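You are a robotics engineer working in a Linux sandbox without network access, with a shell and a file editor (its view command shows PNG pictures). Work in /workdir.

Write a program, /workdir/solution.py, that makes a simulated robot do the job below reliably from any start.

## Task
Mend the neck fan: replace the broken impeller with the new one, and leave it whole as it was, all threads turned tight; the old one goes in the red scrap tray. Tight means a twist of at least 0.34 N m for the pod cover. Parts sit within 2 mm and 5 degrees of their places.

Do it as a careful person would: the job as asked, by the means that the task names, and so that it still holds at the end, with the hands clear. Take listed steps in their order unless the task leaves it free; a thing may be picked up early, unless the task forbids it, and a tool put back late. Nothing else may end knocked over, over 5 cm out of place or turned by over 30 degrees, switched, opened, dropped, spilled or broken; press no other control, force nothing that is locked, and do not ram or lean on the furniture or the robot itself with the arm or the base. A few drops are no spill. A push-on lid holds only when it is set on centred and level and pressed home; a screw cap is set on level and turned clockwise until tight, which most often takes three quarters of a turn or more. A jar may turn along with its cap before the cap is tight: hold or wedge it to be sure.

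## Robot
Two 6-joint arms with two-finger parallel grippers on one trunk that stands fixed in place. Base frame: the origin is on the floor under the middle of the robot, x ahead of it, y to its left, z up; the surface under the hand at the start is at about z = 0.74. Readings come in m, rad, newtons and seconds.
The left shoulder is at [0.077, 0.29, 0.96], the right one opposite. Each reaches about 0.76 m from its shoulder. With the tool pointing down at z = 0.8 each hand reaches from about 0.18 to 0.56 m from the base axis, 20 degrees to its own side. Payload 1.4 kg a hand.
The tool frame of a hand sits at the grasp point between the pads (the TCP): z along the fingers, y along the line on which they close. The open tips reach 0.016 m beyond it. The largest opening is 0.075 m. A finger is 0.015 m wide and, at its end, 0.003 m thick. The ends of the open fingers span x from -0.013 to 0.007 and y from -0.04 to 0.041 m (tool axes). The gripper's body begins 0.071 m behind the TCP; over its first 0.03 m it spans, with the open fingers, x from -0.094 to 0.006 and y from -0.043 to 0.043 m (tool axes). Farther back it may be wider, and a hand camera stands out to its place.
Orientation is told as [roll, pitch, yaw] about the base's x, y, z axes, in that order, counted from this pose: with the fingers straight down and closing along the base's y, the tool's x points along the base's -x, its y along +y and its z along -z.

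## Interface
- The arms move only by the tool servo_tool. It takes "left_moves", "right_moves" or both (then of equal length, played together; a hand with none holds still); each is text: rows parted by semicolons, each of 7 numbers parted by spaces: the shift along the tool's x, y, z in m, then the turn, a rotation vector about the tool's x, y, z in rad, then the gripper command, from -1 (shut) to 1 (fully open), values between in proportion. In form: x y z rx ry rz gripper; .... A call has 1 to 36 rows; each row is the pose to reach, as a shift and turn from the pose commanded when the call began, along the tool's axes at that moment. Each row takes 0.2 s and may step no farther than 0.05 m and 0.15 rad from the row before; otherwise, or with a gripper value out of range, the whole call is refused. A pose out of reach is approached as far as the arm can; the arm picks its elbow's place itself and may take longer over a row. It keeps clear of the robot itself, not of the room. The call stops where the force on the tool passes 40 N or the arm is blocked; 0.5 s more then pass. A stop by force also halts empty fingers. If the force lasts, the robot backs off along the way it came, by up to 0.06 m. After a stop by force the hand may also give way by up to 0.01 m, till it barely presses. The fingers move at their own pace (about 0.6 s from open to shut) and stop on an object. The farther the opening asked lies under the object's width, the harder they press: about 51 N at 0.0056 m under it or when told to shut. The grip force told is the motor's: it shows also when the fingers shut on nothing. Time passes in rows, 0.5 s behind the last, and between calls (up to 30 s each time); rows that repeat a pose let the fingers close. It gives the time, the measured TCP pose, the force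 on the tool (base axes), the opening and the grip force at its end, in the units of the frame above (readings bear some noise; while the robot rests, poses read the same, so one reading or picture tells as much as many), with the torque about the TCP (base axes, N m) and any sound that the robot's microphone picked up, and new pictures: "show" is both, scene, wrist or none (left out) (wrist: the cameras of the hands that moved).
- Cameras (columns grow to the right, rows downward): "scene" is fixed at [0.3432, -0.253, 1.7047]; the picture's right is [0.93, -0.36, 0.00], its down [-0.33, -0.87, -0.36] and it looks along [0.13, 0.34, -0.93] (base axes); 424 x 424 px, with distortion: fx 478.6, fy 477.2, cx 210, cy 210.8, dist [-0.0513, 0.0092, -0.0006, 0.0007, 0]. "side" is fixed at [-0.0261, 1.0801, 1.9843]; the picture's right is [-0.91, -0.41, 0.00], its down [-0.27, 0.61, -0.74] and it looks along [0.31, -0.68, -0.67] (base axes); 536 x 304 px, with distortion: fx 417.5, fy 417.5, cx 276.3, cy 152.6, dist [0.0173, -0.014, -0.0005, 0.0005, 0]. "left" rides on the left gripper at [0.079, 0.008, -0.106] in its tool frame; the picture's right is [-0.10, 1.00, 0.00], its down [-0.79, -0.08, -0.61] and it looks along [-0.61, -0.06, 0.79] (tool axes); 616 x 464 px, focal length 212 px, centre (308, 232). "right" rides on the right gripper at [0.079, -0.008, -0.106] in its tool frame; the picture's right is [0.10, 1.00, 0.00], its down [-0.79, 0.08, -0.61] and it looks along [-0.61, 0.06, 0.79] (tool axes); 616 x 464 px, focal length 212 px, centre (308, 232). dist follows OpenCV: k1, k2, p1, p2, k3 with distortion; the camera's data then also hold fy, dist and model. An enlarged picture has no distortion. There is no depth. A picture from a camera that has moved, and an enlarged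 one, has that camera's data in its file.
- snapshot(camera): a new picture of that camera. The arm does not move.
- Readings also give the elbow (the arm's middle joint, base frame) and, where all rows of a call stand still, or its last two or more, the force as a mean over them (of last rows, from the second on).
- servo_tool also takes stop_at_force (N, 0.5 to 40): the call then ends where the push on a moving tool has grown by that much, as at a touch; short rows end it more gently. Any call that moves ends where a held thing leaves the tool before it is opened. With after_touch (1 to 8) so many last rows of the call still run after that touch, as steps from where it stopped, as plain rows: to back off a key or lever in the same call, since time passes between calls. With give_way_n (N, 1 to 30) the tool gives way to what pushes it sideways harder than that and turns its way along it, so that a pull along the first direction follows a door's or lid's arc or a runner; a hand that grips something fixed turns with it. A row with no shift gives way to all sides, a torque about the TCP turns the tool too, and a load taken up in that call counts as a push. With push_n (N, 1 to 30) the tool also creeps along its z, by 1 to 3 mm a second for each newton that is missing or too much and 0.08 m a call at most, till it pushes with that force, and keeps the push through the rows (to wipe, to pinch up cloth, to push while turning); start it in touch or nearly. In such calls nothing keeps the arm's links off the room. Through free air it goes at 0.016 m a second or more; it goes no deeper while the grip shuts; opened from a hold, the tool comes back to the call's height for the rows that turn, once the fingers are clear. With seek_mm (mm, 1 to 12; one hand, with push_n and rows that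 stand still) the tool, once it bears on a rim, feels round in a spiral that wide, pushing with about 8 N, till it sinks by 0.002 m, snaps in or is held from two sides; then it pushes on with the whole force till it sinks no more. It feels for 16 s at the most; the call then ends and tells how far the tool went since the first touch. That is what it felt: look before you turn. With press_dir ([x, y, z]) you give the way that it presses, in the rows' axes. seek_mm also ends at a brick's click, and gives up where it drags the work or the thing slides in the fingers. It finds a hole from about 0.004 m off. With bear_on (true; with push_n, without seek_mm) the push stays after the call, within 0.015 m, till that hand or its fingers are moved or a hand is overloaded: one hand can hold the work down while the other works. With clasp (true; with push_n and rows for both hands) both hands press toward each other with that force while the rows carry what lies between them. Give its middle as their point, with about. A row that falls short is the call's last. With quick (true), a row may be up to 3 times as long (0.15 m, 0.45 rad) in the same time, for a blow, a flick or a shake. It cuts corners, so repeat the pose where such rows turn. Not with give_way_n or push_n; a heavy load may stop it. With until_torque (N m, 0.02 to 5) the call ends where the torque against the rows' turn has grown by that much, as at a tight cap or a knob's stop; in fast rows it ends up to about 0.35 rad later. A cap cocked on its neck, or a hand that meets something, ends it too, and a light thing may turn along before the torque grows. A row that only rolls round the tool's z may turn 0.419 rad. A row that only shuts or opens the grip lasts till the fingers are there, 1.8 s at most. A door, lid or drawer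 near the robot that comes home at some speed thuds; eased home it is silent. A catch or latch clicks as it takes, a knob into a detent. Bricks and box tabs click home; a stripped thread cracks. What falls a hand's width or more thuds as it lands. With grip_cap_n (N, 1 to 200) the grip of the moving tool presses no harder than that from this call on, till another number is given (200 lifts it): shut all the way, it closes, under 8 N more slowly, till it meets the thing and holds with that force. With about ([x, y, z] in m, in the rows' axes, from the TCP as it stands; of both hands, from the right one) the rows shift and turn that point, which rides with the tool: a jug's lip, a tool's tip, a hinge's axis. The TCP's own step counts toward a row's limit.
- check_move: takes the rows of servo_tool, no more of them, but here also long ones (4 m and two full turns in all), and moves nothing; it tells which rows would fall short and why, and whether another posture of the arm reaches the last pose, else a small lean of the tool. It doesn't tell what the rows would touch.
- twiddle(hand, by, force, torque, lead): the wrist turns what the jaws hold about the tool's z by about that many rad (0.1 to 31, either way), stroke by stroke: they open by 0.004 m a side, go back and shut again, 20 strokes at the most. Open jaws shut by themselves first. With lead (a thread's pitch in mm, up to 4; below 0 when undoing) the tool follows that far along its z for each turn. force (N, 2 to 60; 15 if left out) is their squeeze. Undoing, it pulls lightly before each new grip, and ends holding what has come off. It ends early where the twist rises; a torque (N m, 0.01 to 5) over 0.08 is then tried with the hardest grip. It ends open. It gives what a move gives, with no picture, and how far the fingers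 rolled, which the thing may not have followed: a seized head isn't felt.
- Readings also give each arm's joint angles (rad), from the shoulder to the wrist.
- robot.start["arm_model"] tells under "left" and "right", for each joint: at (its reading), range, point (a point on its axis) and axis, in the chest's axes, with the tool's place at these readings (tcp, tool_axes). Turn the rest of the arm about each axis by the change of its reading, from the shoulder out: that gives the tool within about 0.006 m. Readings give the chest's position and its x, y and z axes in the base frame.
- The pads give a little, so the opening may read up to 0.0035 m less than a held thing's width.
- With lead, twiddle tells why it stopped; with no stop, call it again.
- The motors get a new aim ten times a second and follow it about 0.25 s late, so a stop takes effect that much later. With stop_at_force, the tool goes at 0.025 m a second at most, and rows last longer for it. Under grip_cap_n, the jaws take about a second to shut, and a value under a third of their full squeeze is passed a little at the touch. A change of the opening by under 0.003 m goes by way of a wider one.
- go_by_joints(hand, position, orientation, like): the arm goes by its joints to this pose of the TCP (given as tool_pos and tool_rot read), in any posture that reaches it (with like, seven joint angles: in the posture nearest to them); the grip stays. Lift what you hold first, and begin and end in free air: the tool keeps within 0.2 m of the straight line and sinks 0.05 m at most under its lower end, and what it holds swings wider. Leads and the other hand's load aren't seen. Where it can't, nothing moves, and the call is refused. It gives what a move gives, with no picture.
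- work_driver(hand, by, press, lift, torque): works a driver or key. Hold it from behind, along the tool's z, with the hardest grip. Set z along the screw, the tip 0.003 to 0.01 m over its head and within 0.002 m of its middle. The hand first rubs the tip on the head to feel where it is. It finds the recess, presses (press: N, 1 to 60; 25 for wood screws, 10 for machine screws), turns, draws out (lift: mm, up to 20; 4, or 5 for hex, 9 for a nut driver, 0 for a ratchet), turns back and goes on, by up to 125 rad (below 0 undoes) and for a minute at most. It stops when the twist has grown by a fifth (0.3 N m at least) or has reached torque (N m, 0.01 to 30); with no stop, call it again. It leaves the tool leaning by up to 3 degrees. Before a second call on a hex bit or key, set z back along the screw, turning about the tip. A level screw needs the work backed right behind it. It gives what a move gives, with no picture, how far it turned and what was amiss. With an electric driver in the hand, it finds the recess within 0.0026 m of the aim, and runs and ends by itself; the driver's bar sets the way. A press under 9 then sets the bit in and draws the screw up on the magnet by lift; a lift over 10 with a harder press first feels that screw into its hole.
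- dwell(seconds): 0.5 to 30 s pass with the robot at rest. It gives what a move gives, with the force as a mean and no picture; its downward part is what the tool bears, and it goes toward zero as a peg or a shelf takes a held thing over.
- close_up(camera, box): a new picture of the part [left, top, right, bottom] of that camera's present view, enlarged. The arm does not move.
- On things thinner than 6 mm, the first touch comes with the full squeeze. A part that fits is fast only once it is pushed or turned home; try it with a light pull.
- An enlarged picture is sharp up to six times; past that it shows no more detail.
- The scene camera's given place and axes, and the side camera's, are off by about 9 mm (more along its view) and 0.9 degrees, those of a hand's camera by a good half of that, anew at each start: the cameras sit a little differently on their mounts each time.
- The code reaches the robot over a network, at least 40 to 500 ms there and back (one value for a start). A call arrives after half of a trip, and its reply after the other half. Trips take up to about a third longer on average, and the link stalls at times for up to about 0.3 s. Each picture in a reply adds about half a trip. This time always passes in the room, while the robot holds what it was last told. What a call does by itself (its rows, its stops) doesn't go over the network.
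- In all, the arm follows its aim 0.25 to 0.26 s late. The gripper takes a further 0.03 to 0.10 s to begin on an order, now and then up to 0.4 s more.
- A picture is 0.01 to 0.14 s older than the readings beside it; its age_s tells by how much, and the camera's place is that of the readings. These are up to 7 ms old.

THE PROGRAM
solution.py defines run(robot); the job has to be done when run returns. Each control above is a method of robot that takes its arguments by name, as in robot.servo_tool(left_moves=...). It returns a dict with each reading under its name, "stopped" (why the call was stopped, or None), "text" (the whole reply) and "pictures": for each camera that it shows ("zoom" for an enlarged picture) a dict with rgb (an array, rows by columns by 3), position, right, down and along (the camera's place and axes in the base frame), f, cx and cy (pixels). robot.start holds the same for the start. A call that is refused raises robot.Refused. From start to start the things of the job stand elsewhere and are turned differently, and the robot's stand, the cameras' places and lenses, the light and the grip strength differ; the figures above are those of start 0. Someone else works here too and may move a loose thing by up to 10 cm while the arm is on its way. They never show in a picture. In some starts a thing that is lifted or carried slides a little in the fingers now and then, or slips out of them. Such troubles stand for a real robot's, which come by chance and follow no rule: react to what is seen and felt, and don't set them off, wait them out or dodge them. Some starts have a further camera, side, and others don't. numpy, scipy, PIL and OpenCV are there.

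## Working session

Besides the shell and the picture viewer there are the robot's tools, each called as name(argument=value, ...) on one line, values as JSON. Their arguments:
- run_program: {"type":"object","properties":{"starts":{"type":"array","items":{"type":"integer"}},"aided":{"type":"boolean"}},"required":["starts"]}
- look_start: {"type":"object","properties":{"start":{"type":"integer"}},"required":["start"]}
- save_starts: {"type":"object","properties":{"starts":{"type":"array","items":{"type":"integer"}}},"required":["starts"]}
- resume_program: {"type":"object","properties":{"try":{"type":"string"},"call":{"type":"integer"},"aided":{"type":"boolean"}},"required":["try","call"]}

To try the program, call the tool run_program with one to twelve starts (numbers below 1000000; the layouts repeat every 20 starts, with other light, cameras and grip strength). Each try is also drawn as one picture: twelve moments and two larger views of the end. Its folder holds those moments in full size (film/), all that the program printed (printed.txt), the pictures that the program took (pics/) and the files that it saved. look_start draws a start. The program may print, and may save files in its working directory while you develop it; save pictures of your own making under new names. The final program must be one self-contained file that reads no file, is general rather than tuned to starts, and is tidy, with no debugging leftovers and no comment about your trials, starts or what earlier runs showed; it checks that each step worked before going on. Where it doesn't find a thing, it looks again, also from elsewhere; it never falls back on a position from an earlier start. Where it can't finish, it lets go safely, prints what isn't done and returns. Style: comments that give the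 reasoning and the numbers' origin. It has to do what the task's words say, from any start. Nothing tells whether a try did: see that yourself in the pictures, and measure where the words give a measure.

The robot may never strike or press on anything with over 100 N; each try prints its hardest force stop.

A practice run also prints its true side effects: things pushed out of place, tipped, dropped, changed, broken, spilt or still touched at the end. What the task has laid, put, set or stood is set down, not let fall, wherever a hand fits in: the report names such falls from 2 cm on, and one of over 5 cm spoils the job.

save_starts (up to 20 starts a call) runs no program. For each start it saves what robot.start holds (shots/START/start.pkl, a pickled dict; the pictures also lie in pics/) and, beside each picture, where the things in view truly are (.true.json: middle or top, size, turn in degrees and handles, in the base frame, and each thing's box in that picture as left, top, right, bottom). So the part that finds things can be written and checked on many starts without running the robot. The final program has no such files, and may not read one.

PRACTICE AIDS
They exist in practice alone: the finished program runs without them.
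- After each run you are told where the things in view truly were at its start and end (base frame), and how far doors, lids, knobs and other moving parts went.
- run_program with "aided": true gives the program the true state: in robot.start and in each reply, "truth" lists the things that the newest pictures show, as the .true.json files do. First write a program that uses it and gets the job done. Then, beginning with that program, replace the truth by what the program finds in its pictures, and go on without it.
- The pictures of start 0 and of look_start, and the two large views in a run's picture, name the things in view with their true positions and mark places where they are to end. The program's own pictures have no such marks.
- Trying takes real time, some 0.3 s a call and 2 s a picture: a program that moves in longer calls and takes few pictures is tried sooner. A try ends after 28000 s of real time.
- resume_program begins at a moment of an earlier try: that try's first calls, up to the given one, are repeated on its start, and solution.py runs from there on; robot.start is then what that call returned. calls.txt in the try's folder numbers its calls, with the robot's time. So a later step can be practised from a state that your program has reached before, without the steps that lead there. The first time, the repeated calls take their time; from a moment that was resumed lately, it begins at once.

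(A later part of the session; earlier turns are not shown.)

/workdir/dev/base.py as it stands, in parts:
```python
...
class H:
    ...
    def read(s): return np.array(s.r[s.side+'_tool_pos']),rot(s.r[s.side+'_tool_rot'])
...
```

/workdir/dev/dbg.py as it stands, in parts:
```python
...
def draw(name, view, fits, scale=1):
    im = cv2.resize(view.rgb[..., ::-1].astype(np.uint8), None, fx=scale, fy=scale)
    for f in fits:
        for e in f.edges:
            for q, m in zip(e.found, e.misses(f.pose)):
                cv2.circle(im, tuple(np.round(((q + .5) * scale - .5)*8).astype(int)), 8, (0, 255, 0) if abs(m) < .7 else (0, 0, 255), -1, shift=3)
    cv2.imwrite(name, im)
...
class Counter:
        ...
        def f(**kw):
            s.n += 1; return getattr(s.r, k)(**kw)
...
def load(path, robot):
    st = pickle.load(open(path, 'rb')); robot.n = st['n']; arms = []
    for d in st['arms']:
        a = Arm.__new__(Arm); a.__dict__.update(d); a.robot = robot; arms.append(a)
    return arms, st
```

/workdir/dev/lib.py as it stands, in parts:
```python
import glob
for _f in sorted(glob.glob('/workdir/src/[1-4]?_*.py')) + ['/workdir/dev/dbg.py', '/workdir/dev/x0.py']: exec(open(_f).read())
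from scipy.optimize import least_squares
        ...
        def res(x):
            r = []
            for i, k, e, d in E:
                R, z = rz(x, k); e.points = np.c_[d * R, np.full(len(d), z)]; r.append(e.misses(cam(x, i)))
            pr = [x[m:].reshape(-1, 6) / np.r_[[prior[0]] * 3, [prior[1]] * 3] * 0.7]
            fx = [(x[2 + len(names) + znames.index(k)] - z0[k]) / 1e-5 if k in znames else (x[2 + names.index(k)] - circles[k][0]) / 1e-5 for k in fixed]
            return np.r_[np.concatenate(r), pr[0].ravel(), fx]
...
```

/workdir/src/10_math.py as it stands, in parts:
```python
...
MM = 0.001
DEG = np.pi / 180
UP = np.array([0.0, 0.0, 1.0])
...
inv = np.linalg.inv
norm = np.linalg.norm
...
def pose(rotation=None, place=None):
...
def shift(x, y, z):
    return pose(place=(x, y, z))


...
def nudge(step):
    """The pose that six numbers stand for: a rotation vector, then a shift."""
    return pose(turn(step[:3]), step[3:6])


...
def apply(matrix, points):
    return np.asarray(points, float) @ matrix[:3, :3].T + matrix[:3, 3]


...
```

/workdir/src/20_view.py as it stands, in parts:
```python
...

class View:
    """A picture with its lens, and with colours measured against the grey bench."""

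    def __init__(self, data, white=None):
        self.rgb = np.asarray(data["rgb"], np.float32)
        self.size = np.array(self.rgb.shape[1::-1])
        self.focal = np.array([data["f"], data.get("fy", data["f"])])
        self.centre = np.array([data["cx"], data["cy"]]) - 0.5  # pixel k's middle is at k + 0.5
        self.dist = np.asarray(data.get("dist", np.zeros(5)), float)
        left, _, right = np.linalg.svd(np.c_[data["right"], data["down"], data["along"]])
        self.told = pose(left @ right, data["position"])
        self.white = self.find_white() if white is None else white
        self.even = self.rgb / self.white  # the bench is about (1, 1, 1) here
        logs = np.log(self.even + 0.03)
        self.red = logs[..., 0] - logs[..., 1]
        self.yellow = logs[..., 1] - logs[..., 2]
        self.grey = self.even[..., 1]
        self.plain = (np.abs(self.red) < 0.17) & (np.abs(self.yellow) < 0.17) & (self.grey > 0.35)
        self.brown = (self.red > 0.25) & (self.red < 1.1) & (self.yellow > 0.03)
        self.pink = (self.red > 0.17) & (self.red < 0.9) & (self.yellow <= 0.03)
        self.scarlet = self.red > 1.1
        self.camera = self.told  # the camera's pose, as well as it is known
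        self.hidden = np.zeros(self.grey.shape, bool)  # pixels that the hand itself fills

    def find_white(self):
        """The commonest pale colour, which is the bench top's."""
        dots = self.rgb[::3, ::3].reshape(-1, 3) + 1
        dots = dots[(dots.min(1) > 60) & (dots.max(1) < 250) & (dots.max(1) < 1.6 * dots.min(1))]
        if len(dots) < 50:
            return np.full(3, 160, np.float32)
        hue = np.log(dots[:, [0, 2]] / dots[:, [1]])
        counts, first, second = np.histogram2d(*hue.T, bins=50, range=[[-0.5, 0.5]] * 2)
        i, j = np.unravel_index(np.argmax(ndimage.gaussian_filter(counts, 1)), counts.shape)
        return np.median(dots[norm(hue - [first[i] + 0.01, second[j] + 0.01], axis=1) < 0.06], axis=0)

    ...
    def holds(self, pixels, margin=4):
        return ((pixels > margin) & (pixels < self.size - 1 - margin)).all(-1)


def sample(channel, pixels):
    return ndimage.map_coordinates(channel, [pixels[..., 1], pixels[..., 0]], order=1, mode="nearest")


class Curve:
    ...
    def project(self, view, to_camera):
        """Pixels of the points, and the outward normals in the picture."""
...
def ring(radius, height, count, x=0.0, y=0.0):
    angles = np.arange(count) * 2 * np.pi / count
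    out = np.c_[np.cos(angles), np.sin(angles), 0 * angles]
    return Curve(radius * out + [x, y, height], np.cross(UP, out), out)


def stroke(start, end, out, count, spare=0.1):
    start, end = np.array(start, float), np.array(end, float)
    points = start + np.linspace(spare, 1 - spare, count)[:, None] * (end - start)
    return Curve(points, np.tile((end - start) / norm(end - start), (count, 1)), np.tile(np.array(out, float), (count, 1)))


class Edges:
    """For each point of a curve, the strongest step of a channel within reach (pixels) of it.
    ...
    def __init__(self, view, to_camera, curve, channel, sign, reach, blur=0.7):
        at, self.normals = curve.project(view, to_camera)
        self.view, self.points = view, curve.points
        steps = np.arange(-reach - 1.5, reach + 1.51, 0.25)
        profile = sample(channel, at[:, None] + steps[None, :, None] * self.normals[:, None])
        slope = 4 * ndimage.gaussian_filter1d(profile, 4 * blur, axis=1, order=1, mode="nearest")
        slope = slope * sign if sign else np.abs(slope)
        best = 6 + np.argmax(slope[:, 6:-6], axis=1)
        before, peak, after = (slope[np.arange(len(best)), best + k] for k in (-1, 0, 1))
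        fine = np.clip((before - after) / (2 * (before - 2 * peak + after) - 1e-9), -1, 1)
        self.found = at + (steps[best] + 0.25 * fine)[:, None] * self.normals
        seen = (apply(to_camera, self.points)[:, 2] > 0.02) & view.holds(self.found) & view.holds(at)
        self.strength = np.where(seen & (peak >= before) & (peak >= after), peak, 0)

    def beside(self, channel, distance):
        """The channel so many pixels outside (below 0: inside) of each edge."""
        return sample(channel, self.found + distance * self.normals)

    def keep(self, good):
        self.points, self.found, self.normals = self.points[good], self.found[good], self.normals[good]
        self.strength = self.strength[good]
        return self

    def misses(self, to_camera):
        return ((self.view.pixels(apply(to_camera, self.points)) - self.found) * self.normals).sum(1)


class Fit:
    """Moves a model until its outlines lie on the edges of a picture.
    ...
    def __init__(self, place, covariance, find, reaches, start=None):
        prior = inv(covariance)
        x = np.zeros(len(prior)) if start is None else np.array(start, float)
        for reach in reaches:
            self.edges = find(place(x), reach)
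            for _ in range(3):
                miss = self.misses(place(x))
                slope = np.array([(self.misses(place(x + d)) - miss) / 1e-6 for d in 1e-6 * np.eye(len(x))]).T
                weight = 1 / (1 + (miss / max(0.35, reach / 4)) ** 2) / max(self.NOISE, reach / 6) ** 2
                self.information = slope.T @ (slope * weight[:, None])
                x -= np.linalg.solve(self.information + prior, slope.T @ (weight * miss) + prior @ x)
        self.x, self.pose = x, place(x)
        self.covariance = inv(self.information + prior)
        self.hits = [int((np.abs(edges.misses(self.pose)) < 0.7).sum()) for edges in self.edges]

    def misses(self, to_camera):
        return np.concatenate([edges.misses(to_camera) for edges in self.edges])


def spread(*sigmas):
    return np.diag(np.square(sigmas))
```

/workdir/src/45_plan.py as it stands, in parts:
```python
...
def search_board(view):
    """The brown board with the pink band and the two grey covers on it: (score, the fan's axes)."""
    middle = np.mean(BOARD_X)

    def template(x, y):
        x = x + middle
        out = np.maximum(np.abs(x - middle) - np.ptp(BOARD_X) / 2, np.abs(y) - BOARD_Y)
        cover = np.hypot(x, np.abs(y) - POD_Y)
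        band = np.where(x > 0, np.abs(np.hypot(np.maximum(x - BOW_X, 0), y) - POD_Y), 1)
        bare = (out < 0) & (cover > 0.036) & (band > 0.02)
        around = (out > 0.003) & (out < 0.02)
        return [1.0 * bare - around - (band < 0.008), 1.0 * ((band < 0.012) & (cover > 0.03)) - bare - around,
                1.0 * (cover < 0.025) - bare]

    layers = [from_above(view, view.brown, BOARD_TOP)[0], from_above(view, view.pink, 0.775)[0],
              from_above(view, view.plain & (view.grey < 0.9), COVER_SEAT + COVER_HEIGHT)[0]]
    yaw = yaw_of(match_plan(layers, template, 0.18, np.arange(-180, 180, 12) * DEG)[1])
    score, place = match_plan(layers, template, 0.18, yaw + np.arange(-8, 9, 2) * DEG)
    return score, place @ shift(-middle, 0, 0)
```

View /workdir/v/a.png

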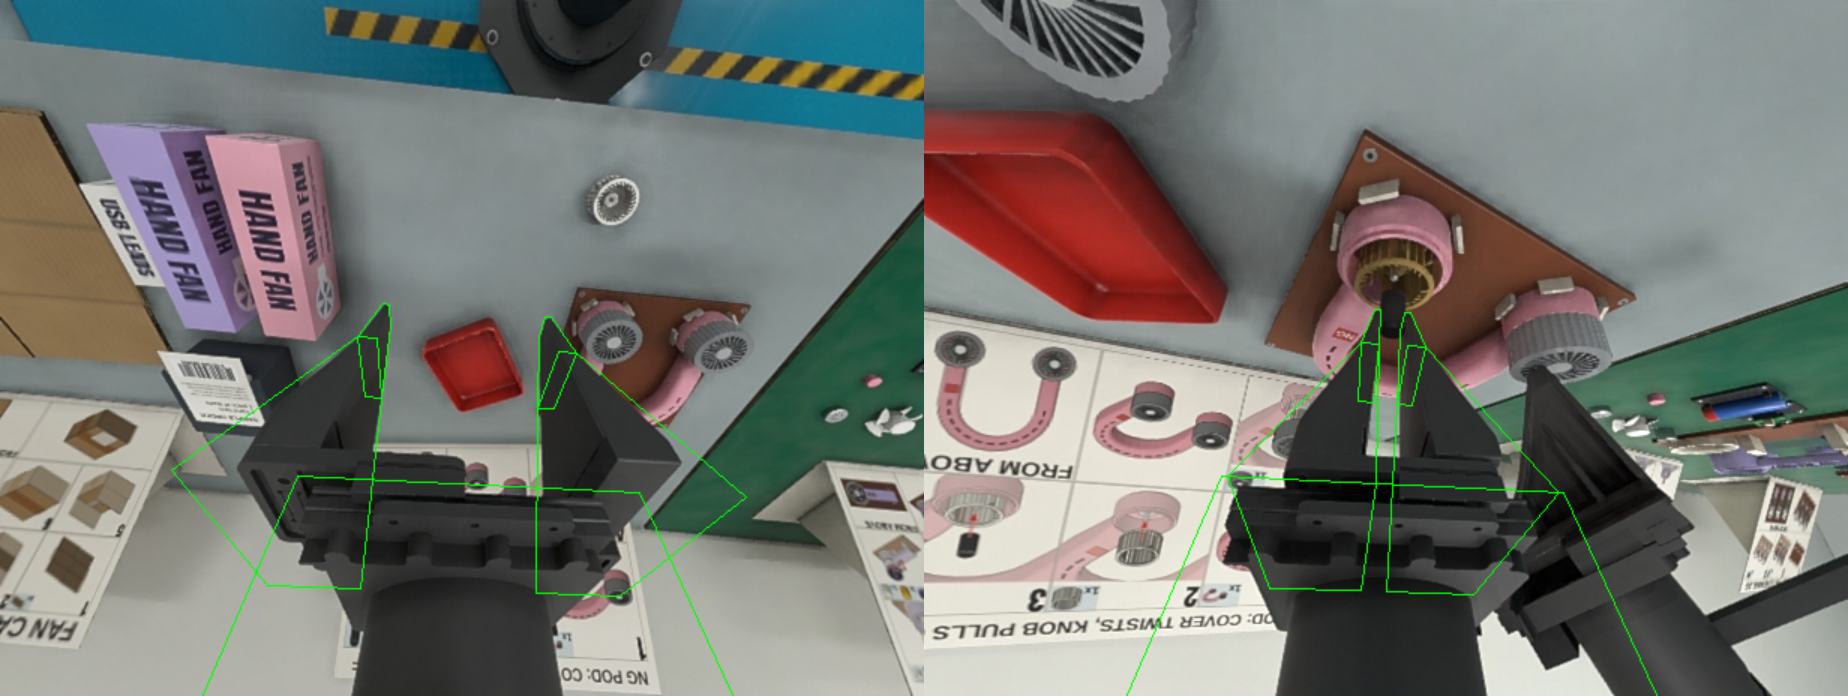

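```bash
cd /workdir; mkdir -p old; cp -r src old/src1; cp dev/x0.py dev/dbg.py old/
python3 - <<'EOF'
s=open('/workdir/src/20_view.py').read()
a=s.index('class View:'); b=s.index('    def find_white')
s=s[:a]+'''class View:
    """A picture with its lens, and with colours measured against the grey bench."""

    def __init__(self, data, white=None):
        self.rgb = np.asarray(data["rgb"], np.float32)
        self.size = np.array(self.rgb.shape[1::-1])
        self.focal = np.array([data["f"], data.get("fy", data["f"])])
        self.centre = np.array([data["cx"], data["cy"]]) - 0.5  # pixel k's middle is at k + 0.5
        self.dist = np.asarray(data.get("dist", np.zeros(5)), float)
        left, _, right = np.linalg.svd(np.c_[data["right"], data["down"], data["along"]])
        self.camera = pose(left @ right, data["position"])
        self.hidden = np.zeros(self.rgb.shape[:2], np.uint8)  # where the hand, or what it holds, is in the way
        self.gradients = {}
        self.balance(self.find_white() if white is None else white)

    def balance(self, white):
        self.white = white
        self.even = self.rgb / white  # the bench is about (1, 1, 1) here
        self.warm, self.grey, self.cool = (np.ascontiguousarray(self.even[..., k]) for k in range(3))
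        self.red = np.log((self.warm + 0.03) / (self.grey + 0.03))
        self.yellow = np.log((self.grey + 0.03) / (self.cool + 0.03))
        self.plain = (np.abs(self.red) < 0.17) & (np.abs(self.yellow) < 0.17) & (self.grey > 0.35)
        self.scarlet = (self.red > 0.7) & (self.red > 0.55 + 2.5 * self.yellow) & (self.yellow > -0.1)
        self.brown = (self.red > 0.25) & (self.yellow > 0.03) & ~self.scarlet
        self.pink = (self.red > 0.17) & (self.yellow <= 0.03) & ~self.scarlet

'''+s[b:]
a=s.index('def sample(')
s=s[:a].rstrip('\n')+'''

    def hide(self, points):
        """Marks the outline of a convex thing with these corners as hidden."""
        pixels = self.pixels(apply(inv(self.camera), points)).clip(-20000, 20000)
        hull = cv2.convexHull(np.int32(pixels.round()))
        cv2.fillConvexPoly(self.hidden, hull, 1)
        cv2.polylines(self.hidden, [hull], True, 1, 5)

    def directions(self, channel, blur):
        """The channel's gradient, scaled to about 1 on every clear edge, with a border of zeros."""
        key = (id(channel), round(blur, 1))
        if key not in self.gradients:
            smooth = cv2.GaussianBlur(np.log(channel + 0.1), (0, 0), blur)
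            across, down = cv2.Sobel(smooth, -1, 1, 0), cv2.Sobel(smooth, -1, 0, 1)
            scale = (self.hidden == 0) / (np.hypot(across, down) + 0.25 / blur)
            self.gradients[key] = np.pad(across * scale, 1), np.pad(down * scale, 1)
        return self.gradients[key]


'''+s[a:]
s=s.replace('''def sample(channel, pixels):
    return ndimage.map_coordinates(channel, [pixels[..., 1], pixels[..., 0]], order=1, mode="nearest")
''','''def sample(channel, pixels):
    return ndimage.map_coordinates(np.asarray(channel, np.float32), [pixels[..., 1], pixels[..., 0]],
                                   order=1, mode="nearest")
''')
s=s.replace('''        seen = (apply(to_camera, self.points)[:, 2] > 0.02) & view.holds(self.found) & view.holds(at)
        self.strength = np.where(seen & (peak >= before) & (peak >= after), peak, 0)
''','''        seen = (apply(to_camera, self.points)[:, 2] > 0.02) & view.holds(at) & (sample(view.hidden, at) == 0)
        self.shown = int(seen.sum())
        self.strength = np.where(seen & view.holds(self.found) & (peak >= before) & (peak >= after), peak, 0)
''')
s=s.replace('''        self.hits = [int((np.abs(edges.misses(self.pose)) < 0.7).sum()) for edges in self.edges]
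''','''        self.hits = [int((np.abs(edges.misses(self.pose)) < 0.7).sum()) for edges in self.edges]
        self.share = sum(self.hits) / max(1, sum(edges.shown for edges in self.edges))
''')
open('/workdir/src/20_view.py','w').write(s)
EOF
cat > src/25_models.py <<'EOF'


# ---------------------------------------------------------------- what things look like
# All sizes were measured by fitting these outlines to close-ups taken from several sides.

BENCH = 0.740
BOARD_TOP = 0.746
TRAY_FLOOR, TRAY_RIM, TRAY_SIZE = 0.744, 0.770, (0.12, 0.10)
# The fan's axes: origin on the floor midway between the pods, x toward the bow of the neck band.
BOARD_X, BOARD_Y = (-0.0396, 0.1741), 0.1017
SCREW_INSET, SCREW_RADIUS = 0.00574, 0.0031
POD_Y, BOW_X, TAG_X = 0.062, 0.087, 0.078
# A pod's axes: origin in the middle of the shoulder on which its cover sits.
SHOULDER = 0.768
NECK_TOP, SHAFT_TOP = 3 * MM, 6 * MM
FAN_TOP = 0.792


def arc(eye, radius, height, least=-2, most=2, count=80):
    """The part of a level circle that faces the eye by so much (1: nearest, -1: farthest)."""
    curve = ring(radius, height, count)
    facing = curve.out[:, :2] @ eye[:2] / norm(eye[:2])
    return curve[(facing > least) & (facing < most)]


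def flanks(eye, radius, low, high, count):
    """The two lines at which the eye's rays graze an upright cylinder."""
    toward, aside = np.arctan2(eye[1], eye[0]), np.arccos(min(1, radius / norm(eye[:2])))
    outs = [np.array([np.cos(angle), np.sin(angle), 0]) for angle in (toward - aside, toward + aside)]
    first, second = (stroke(radius * out + low * UP, radius * out + high * UP, out, count) for out in outs)
    return first + second


# A thing's marks are its outlines as seen from an eye: (curve, channel, sign of the step outward).
# Faces that look up are lit better than walls are, which gives the signs on things of one colour.

def pod_marks(view, eye):
    return [(arc(eye, 25.1 * MM, NECK_TOP, -0.1), view.warm, 1),
            (arc(eye, 27.2 * MM, NECK_TOP, 0.3), view.warm, -1),
            (arc(eye, 27.2 * MM, 0, 0.5), view.warm, 1),
            (arc(eye, 30 * MM, 0, -0.4), view.warm, -1),
            (arc(eye, 30 * MM, -20.3 * MM, 0.35), view.cool, -1),
            (flanks(eye, 30 * MM, -12 * MM, 0, 8), view.cool, -1)]


def cover_marks(view, eye):
    return [(ring(7.5 * MM, 24.1 * MM, 40), view.grey, -1), (ring(22.9 * MM, 24 * MM, 100), view.grey, 1)]


def impeller_marks(view, eye):
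    return [(ring(17.5 * MM, 24 * MM, 90), view.grey, 1), (ring(20 * MM, 24 * MM, 70), view.grey, -1)]


def knob_marks(view, eye):
    # The far outline passes from the foot of the 1 mm chamfer to its top where the rays graze it.
    graze = -(eye[2] - 21 * MM) / norm(eye[:2])
    outline = (arc(eye, 6.5 * MM, 0, 0.1, count=60) + flanks(eye, 6.5 * MM, 0, 20 * MM, 14)
               + arc(eye, 6.5 * MM, 20 * MM, graze, 0, 60) + arc(eye, 5.5 * MM, 21 * MM, most=graze, count=60))
    return [(outline, view.warm, 1)]


def sweep(view, marks, to_camera, axes, span, step):
    """Slides a thing along two of its axes: the shift at which its marks lie best on edges, and a score."""
    steps = np.arange(-span, span + step / 2, step)
    shifts = np.zeros((len(steps) ** 2, 3))
    shifts[:, axes] = np.stack(np.meshgrid(steps, steps), -1).reshape(-1, 2)
    moves = np.float32(shifts @ to_camera[:3, :3].T)
    blur = max(0.7, round(0.5 * step * view.focal[0] / max(to_camera[2, 3], 0.05)))
    total, count = 0, 0
    for curve, channel, sign in marks(view, inv(to_camera)[:3, 3]):
        curve = curve[::2]
        normals = np.float32(curve.project(view, to_camera)[1])
        pixels = view.pixels(np.float32(apply(to_camera, curve.points)) + moves[:, None])
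        columns, rows = np.int32(np.clip(pixels + 1.5, 0, view.size + 1)).transpose(2, 0, 1)
        across, down = (field[rows, columns] for field in view.directions(channel, blur))
        # An edge that runs another way counts against the mark, so mere texture scores nothing.
        agree = sign * (across * normals[:, 0] + down * normals[:, 1])
        agree -= np.abs(across * normals[:, 1] - down * normals[:, 0])
        total, count = total + agree.clip(-0.3, 1).sum(1), count + len(normals)
    return shifts[np.argmax(total)], total.max() / count


def fit_thing(view, marks, guess, doubt, axes=(0, 1), span=8 * MM):
    """Fits a thing's pose, from a guess that is good to span along two of its axes."""
    to_camera = inv(view.camera) @ guess
    offset = sweep(view, marks, to_camera, axes, span, max(0.5 * MM, span / 20))[0]

    def find(placed, reach):
        found = [Edges(view, placed, curve, channel, sign, reach, 1.0)
                 for curve, channel, sign in marks(view, inv(placed)[:3, 3])]
        return [edges.keep(edges.strength > 0.012) for edges in found]

    fit = Fit(lambda x: to_camera @ nudge(x), doubt, find, (7, 5, 3, 2), start=np.r_[0, 0, 0, offset])
    fit.place = view.camera @ fit.pose
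    return fit


def finger_outline(opening):
    """Both fingers' outline as the hand's camera sees it: outer edge, end, and the pad's far edge."""
    curves = []
    for side in (1, -1):
        for start, end, out, count in (((7, 3.0, 15), (7, 7.5, -11.1), (0, 1, 0), 14),
                                       ((7, 0.6, 16.1), (7, 2.4, 16.1), (0, 0, 1), 4),
                                       ((6, 0, 16), (-5.1, 0, 16), (0, -1, 0), 8),
                                       ((-5.1, 0, 16), (-27.2, 0.4, -10), (0, -1, 0), 12)):
            start, end = ((np.array(point) * MM + [0, opening / 2, 0]) * [1, side, 1] for point in (start, end))
            curves.append(stroke(start, end, np.multiply(out, [1, side, 1]), count, 0.12))
    return sum(curves[1:], curves[0])


def hand_solids(opening):
    """The corners of convex solids that enclose the gripper, in the tool's axes."""
    def section(back, thick, z):
        return [(x * MM, opening / 2 + y * MM, z * MM) for x in (7, back) for y in (0, thick)]

    finger = [np.array(section(-5, 3, 16) + section(-28, 7.5, -11)),
              np.array(section(-28, 7.5, -11) + section(-80, 30, -66))]
    body = np.array([(x, y, z) for x in (7, -94) for y in (-48, 48) for z in (-64, -150)]) * MM
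    return finger + [solid * [1, -1, 1] for solid in finger] + [body]


def fit_mount(view, mount, opening):
    """The camera's true seat on the hand, from where the fingers stand in its picture."""
    outline = finger_outline(opening)
    light = view.even.max(2)
    shade = np.log(light + 0.06)

    def find(to_camera, reach):
        edges = Edges(view, to_camera, outline, shade if reach > 5 else light, 1, reach, 1.0)
        return [edges.keep((edges.strength > 0.04) & (edges.beside(light, -3) < 0.6))]

    return Fit(lambda x: nudge(x) @ inv(mount), spread(*[0.25 * DEG] * 3, *[6 * MM] * 3), find, (45, 30, 15, 8, 4, 2))


def board_finder(view):
    """Finds the board's four edges and its corner screws."""
    corners = np.array([(BOARD_X[0], -BOARD_Y), (BOARD_X[0], BOARD_Y), (BOARD_X[1], BOARD_Y), (BOARD_X[1], -BOARD_Y)])
    outward = np.array([(-1, 0), (0, 1), (1, 0), (0, -1)], float)
    brown, bench = np.float32(view.brown), np.float32(view.plain)
    screws = [ring(SCREW_RADIUS, BOARD_TOP + 0.7 * MM, 12, *(corners[k] - SCREW_INSET * (outward[k] + outward[k - 1])))
              for k in range(4)]
    screws = sum(screws[1:], screws[0])

    def find(to_camera, reach):
        eye, result = inv(to_camera)[:2, 3], []
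        for k in range(4):
            # Where the board's flank shows, its lower edge makes the outline.
            z = BENCH if (eye - corners[k]) @ outward[k] > 0 else BOARD_TOP
            side = stroke((*corners[k], z), (*corners[(k + 1) % 4], z), (*outward[k], 0), 50, 0.03)
            if reach > 4:
                edges = Edges(view, to_camera, side, bench - brown, 1, reach, 1.5)
            else:
                edges = Edges(view, to_camera, side, view.grey, 1, reach)
            result.append(edges.keep((edges.strength > (0.25 if reach > 4 else 0.035))
                                     & (edges.beside(brown, -4) > 0.5) & (edges.beside(bench, 3) > 0.5)))
        if reach < 4:
            edges = Edges(view, to_camera, screws, view.grey, -1, 1.5, 0.5)
            result.append(edges.keep((edges.strength > 0.05) & (edges.beside(brown, 2) > 0.5)))
        return result

    return find
EOF
rm src/40_models.py; git mv 2>/dev/null; mv src/45_plan.py src/27_plan.py
sed -i 's/COVER_SEAT + COVER_HEIGHT/FAN_TOP/' src/27_plan.py
cat > dev/h3.py <<'EOF'
exec(open('/workdir/dev/lib.py').read())
import time
def V(e):
    v=View(e['pic'],e['white']); v.camera=e['seen']@e['mount']
    for s in hand_solids(e['width']): v.hide(apply(e['seen'],s))
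    return v
L=pickle.load(open('runs/018_start5/log.pkl','rb'));L9=pickle.load(open('runs/009_start3/log.pkl','rb'));L10=pickle.load(open('runs/010_start3/log.pkl','rb'))
D=spread(.5*DEG,.5*DEG,1e-4,5*MM,5*MM,2*MM)
jobs=[(L[i],knob_marks,(.370,-.081,.74)) for i in (1,2,3)]+[(L[i],pod_marks,(.456,-.0275,.768)) for i in (4,6,7,8,9)]+[(L[i],impeller_marks,(.456,-.0275,.756)) for i in (4,6)]+[(L[i],impeller_marks,(.318,-.065,.74)) for i in (11,12,13)]+[(L9[1],cover_marks,(.455,.123,.768)),(L9[2],cover_marks,(.456,.123,.769)),(L10[0],cover_marks,(.456,.123,.803))]
rng=np.random.default_rng(1);fs=[]
for k,(e,m,p) in enumerate(jobs):
    v=V(e); res=[]
    for t in range(3):
        t0=time.time(); f=fit_thing(v,m,shift(*(p+np.r_[rng.uniform(-6,6,2),rng.normal()*1.0]*MM)),D); res.append((f.place[:3,3]/MM).round(1))
    print(m.__name__,*res,(f.x[:2]/DEG),f.hits,round(f.share,2),round(time.time()-t0,2)); draw(f'v/t{k:02d}.png',v,[f]); fs.append(f'v/t{k:02d}.png')
os.system('python3 dev/mont.py v/a.png 4 480 '+' '.join(fs))
EOF
python3 dev/h3.py
```

```text
Traceback (most recent call last):
  File "/workdir/dev/h3.py", line 14, in <module>
    t0=time.time(); f=fit_thing(v,m,shift(*(p+np.r_[rng.uniform(-6,6,2),rng.normal()*1.0]*MM)),D); res.append((f.place[:3,3]/MM).round(1))
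                      ~~~~~~~~~^^^^^^^^^^^^^^^^^^^^^^^^^^^^^^^^^^^^^^^^^^^^^^^^^^^^^^^^^^^^^^^^^^
  File "<string>", line 86, in fit_thing
  File "<string>", line 70, in sweep
  File "<string>", line 57, in knob_marks
TypeError: arc() got an unexpected keyword argument 'count'
```

View /workdir/v/a.png

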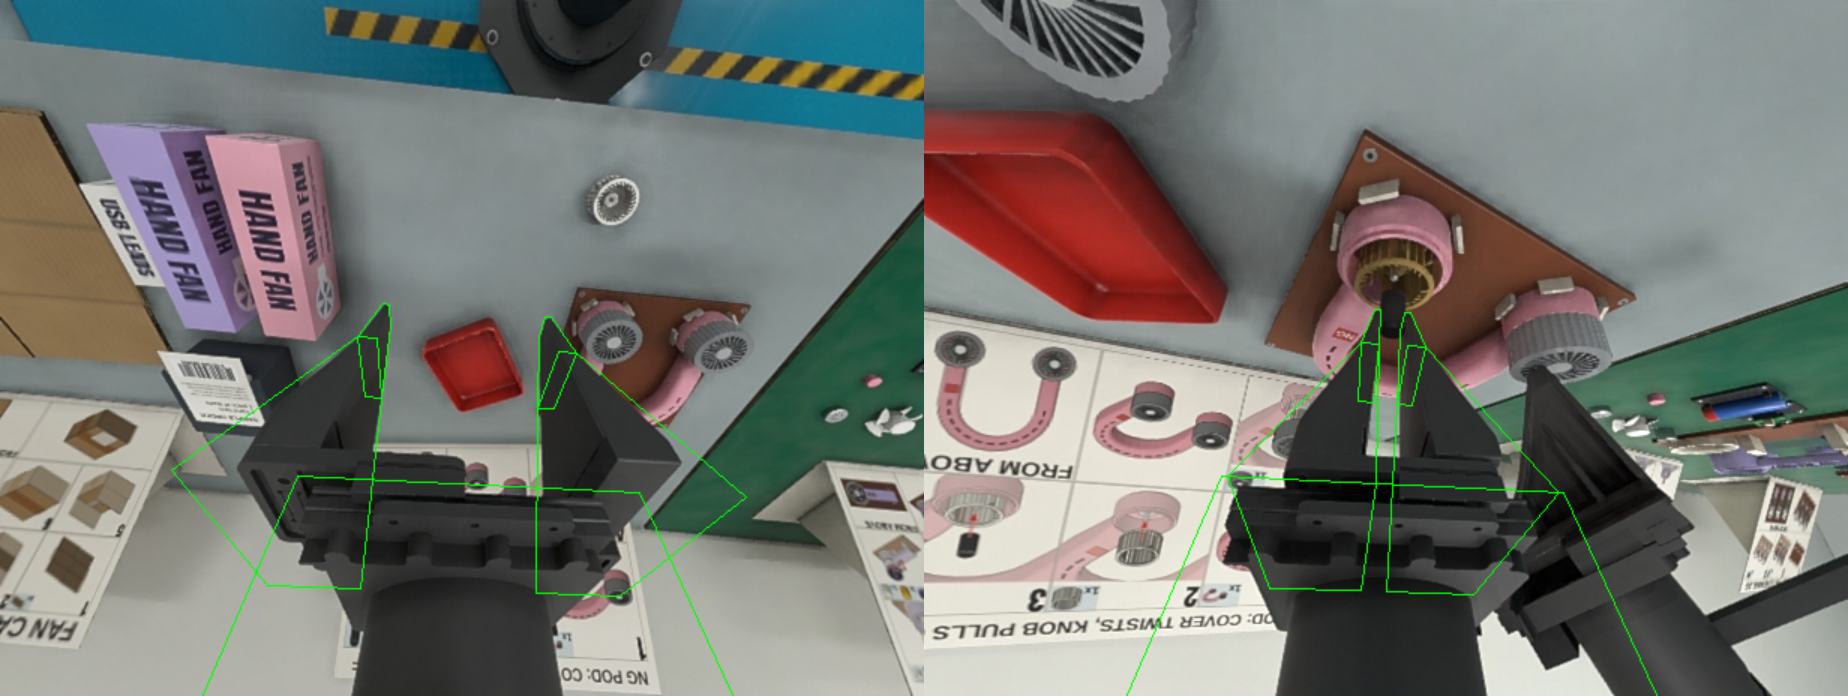

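```bash
cd /workdir; sed -i "s#, '/workdir/dev/x0.py'##" dev/lib.py; python3 dev/h3.py && echo done
```

```text
knob_marks [369.4 -80.9 739.7] [369.4 -80.9 739.7] [369.4 -80.9 739.7] [-0.2   0.09] [84] 0.98 0.01
knob_marks [369.6 -80.6 740.4] [369.6 -80.6 740.4] [369.6 -80.6 740.4] [-0.23  0.11] [85] 0.99 0.01
knob_marks [370.1 -80.8 739.9] [370.1 -80.8 739.9] [370.1 -80.8 739.9] [-0.23  0.01] [83] 0.97 0.01
pod_marks [456.4 -27.6 767.7] [456.4 -27.6 767.7] [456.4 -27.6 767.7] [ 0.15 -0.4 ] [38, 29, 20, 38, 18, 16] 0.85 0.02
pod_marks [455.8 -27.  768.1] [455.8 -27.  768.1] [455.8 -27.  768.1] [ 0.18 -0.46] [36, 17, 20, 33, 18, 16] 0.76 0.03
pod_marks [456.2 -27.2 768.6] [456.2 -27.2 768.6] [456.2 -27.2 768.6] [ 0.18 -0.51] [39, 27, 23, 39, 22, 16] 0.85 0.02
pod_marks [456.3 -27.9 767.5] [456.3 -27.9 767.5] [456.3 -27.9 767.5] [ 0.09 -0.38] [40, 31, 22, 43, 6, 16] 0.91 0.04
pod_marks [456.  -27.6 767.3] [456.  -27.6 767.3] [456.  -27.6 767.3] [ 0.28 -0.19] [43, 32, 24, 47, 11, 16] 0.95 0.03
impeller_marks [455.7 -27.7 756.2] [455.7 -27.7 756.2] [455.7 -27.7 756.2] [ 0.03 -0.15] [86, 41] 0.79 0.01
impeller_marks [455.8 -27.4 756.4] [455.8 -27.4 756.4] [455.8 -27.5 756.4] [-0.34  0.33] [79, 15] 0.66 0.02
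impeller_marks [316.1 -64.5 740.2] [316.1 -64.5 740.2] [316.1 -64.5 740.2] [ 0.06 -0.03] [83, 70] 0.96 0.01
impeller_marks [318.1 -64.3 740.4] [318.1 -64.3 740.4] [318.1 -64.3 740.4] [ 0.08 -0.23] [85, 67] 0.95 0.01
impeller_marks [317.6 -64.1 740.1] [317.6 -64.1 740.1] [317.6 -64.1 740.1] [ 0.07 -0.19] [83, 60] 0.89 0.01
cover_marks [455.1 123.1 768.1] [455.1 123.1 768.1] [455.1 123.1 768.1] [-0.22 -0.22] [38, 75] 0.81 0.01
cover_marks [456.  122.9 769.6] [456.  122.9 769.6] [456.  122.9 769.6] [-0.13  0.14] [40, 75] 0.82 0.01
cover_marks [455.7 122.3 802.9] [455.7 122.3 802.9] [455.7 122.3 802.9] [ 0.12 -0.34] [40, 72] 0.8 0.01
done
```

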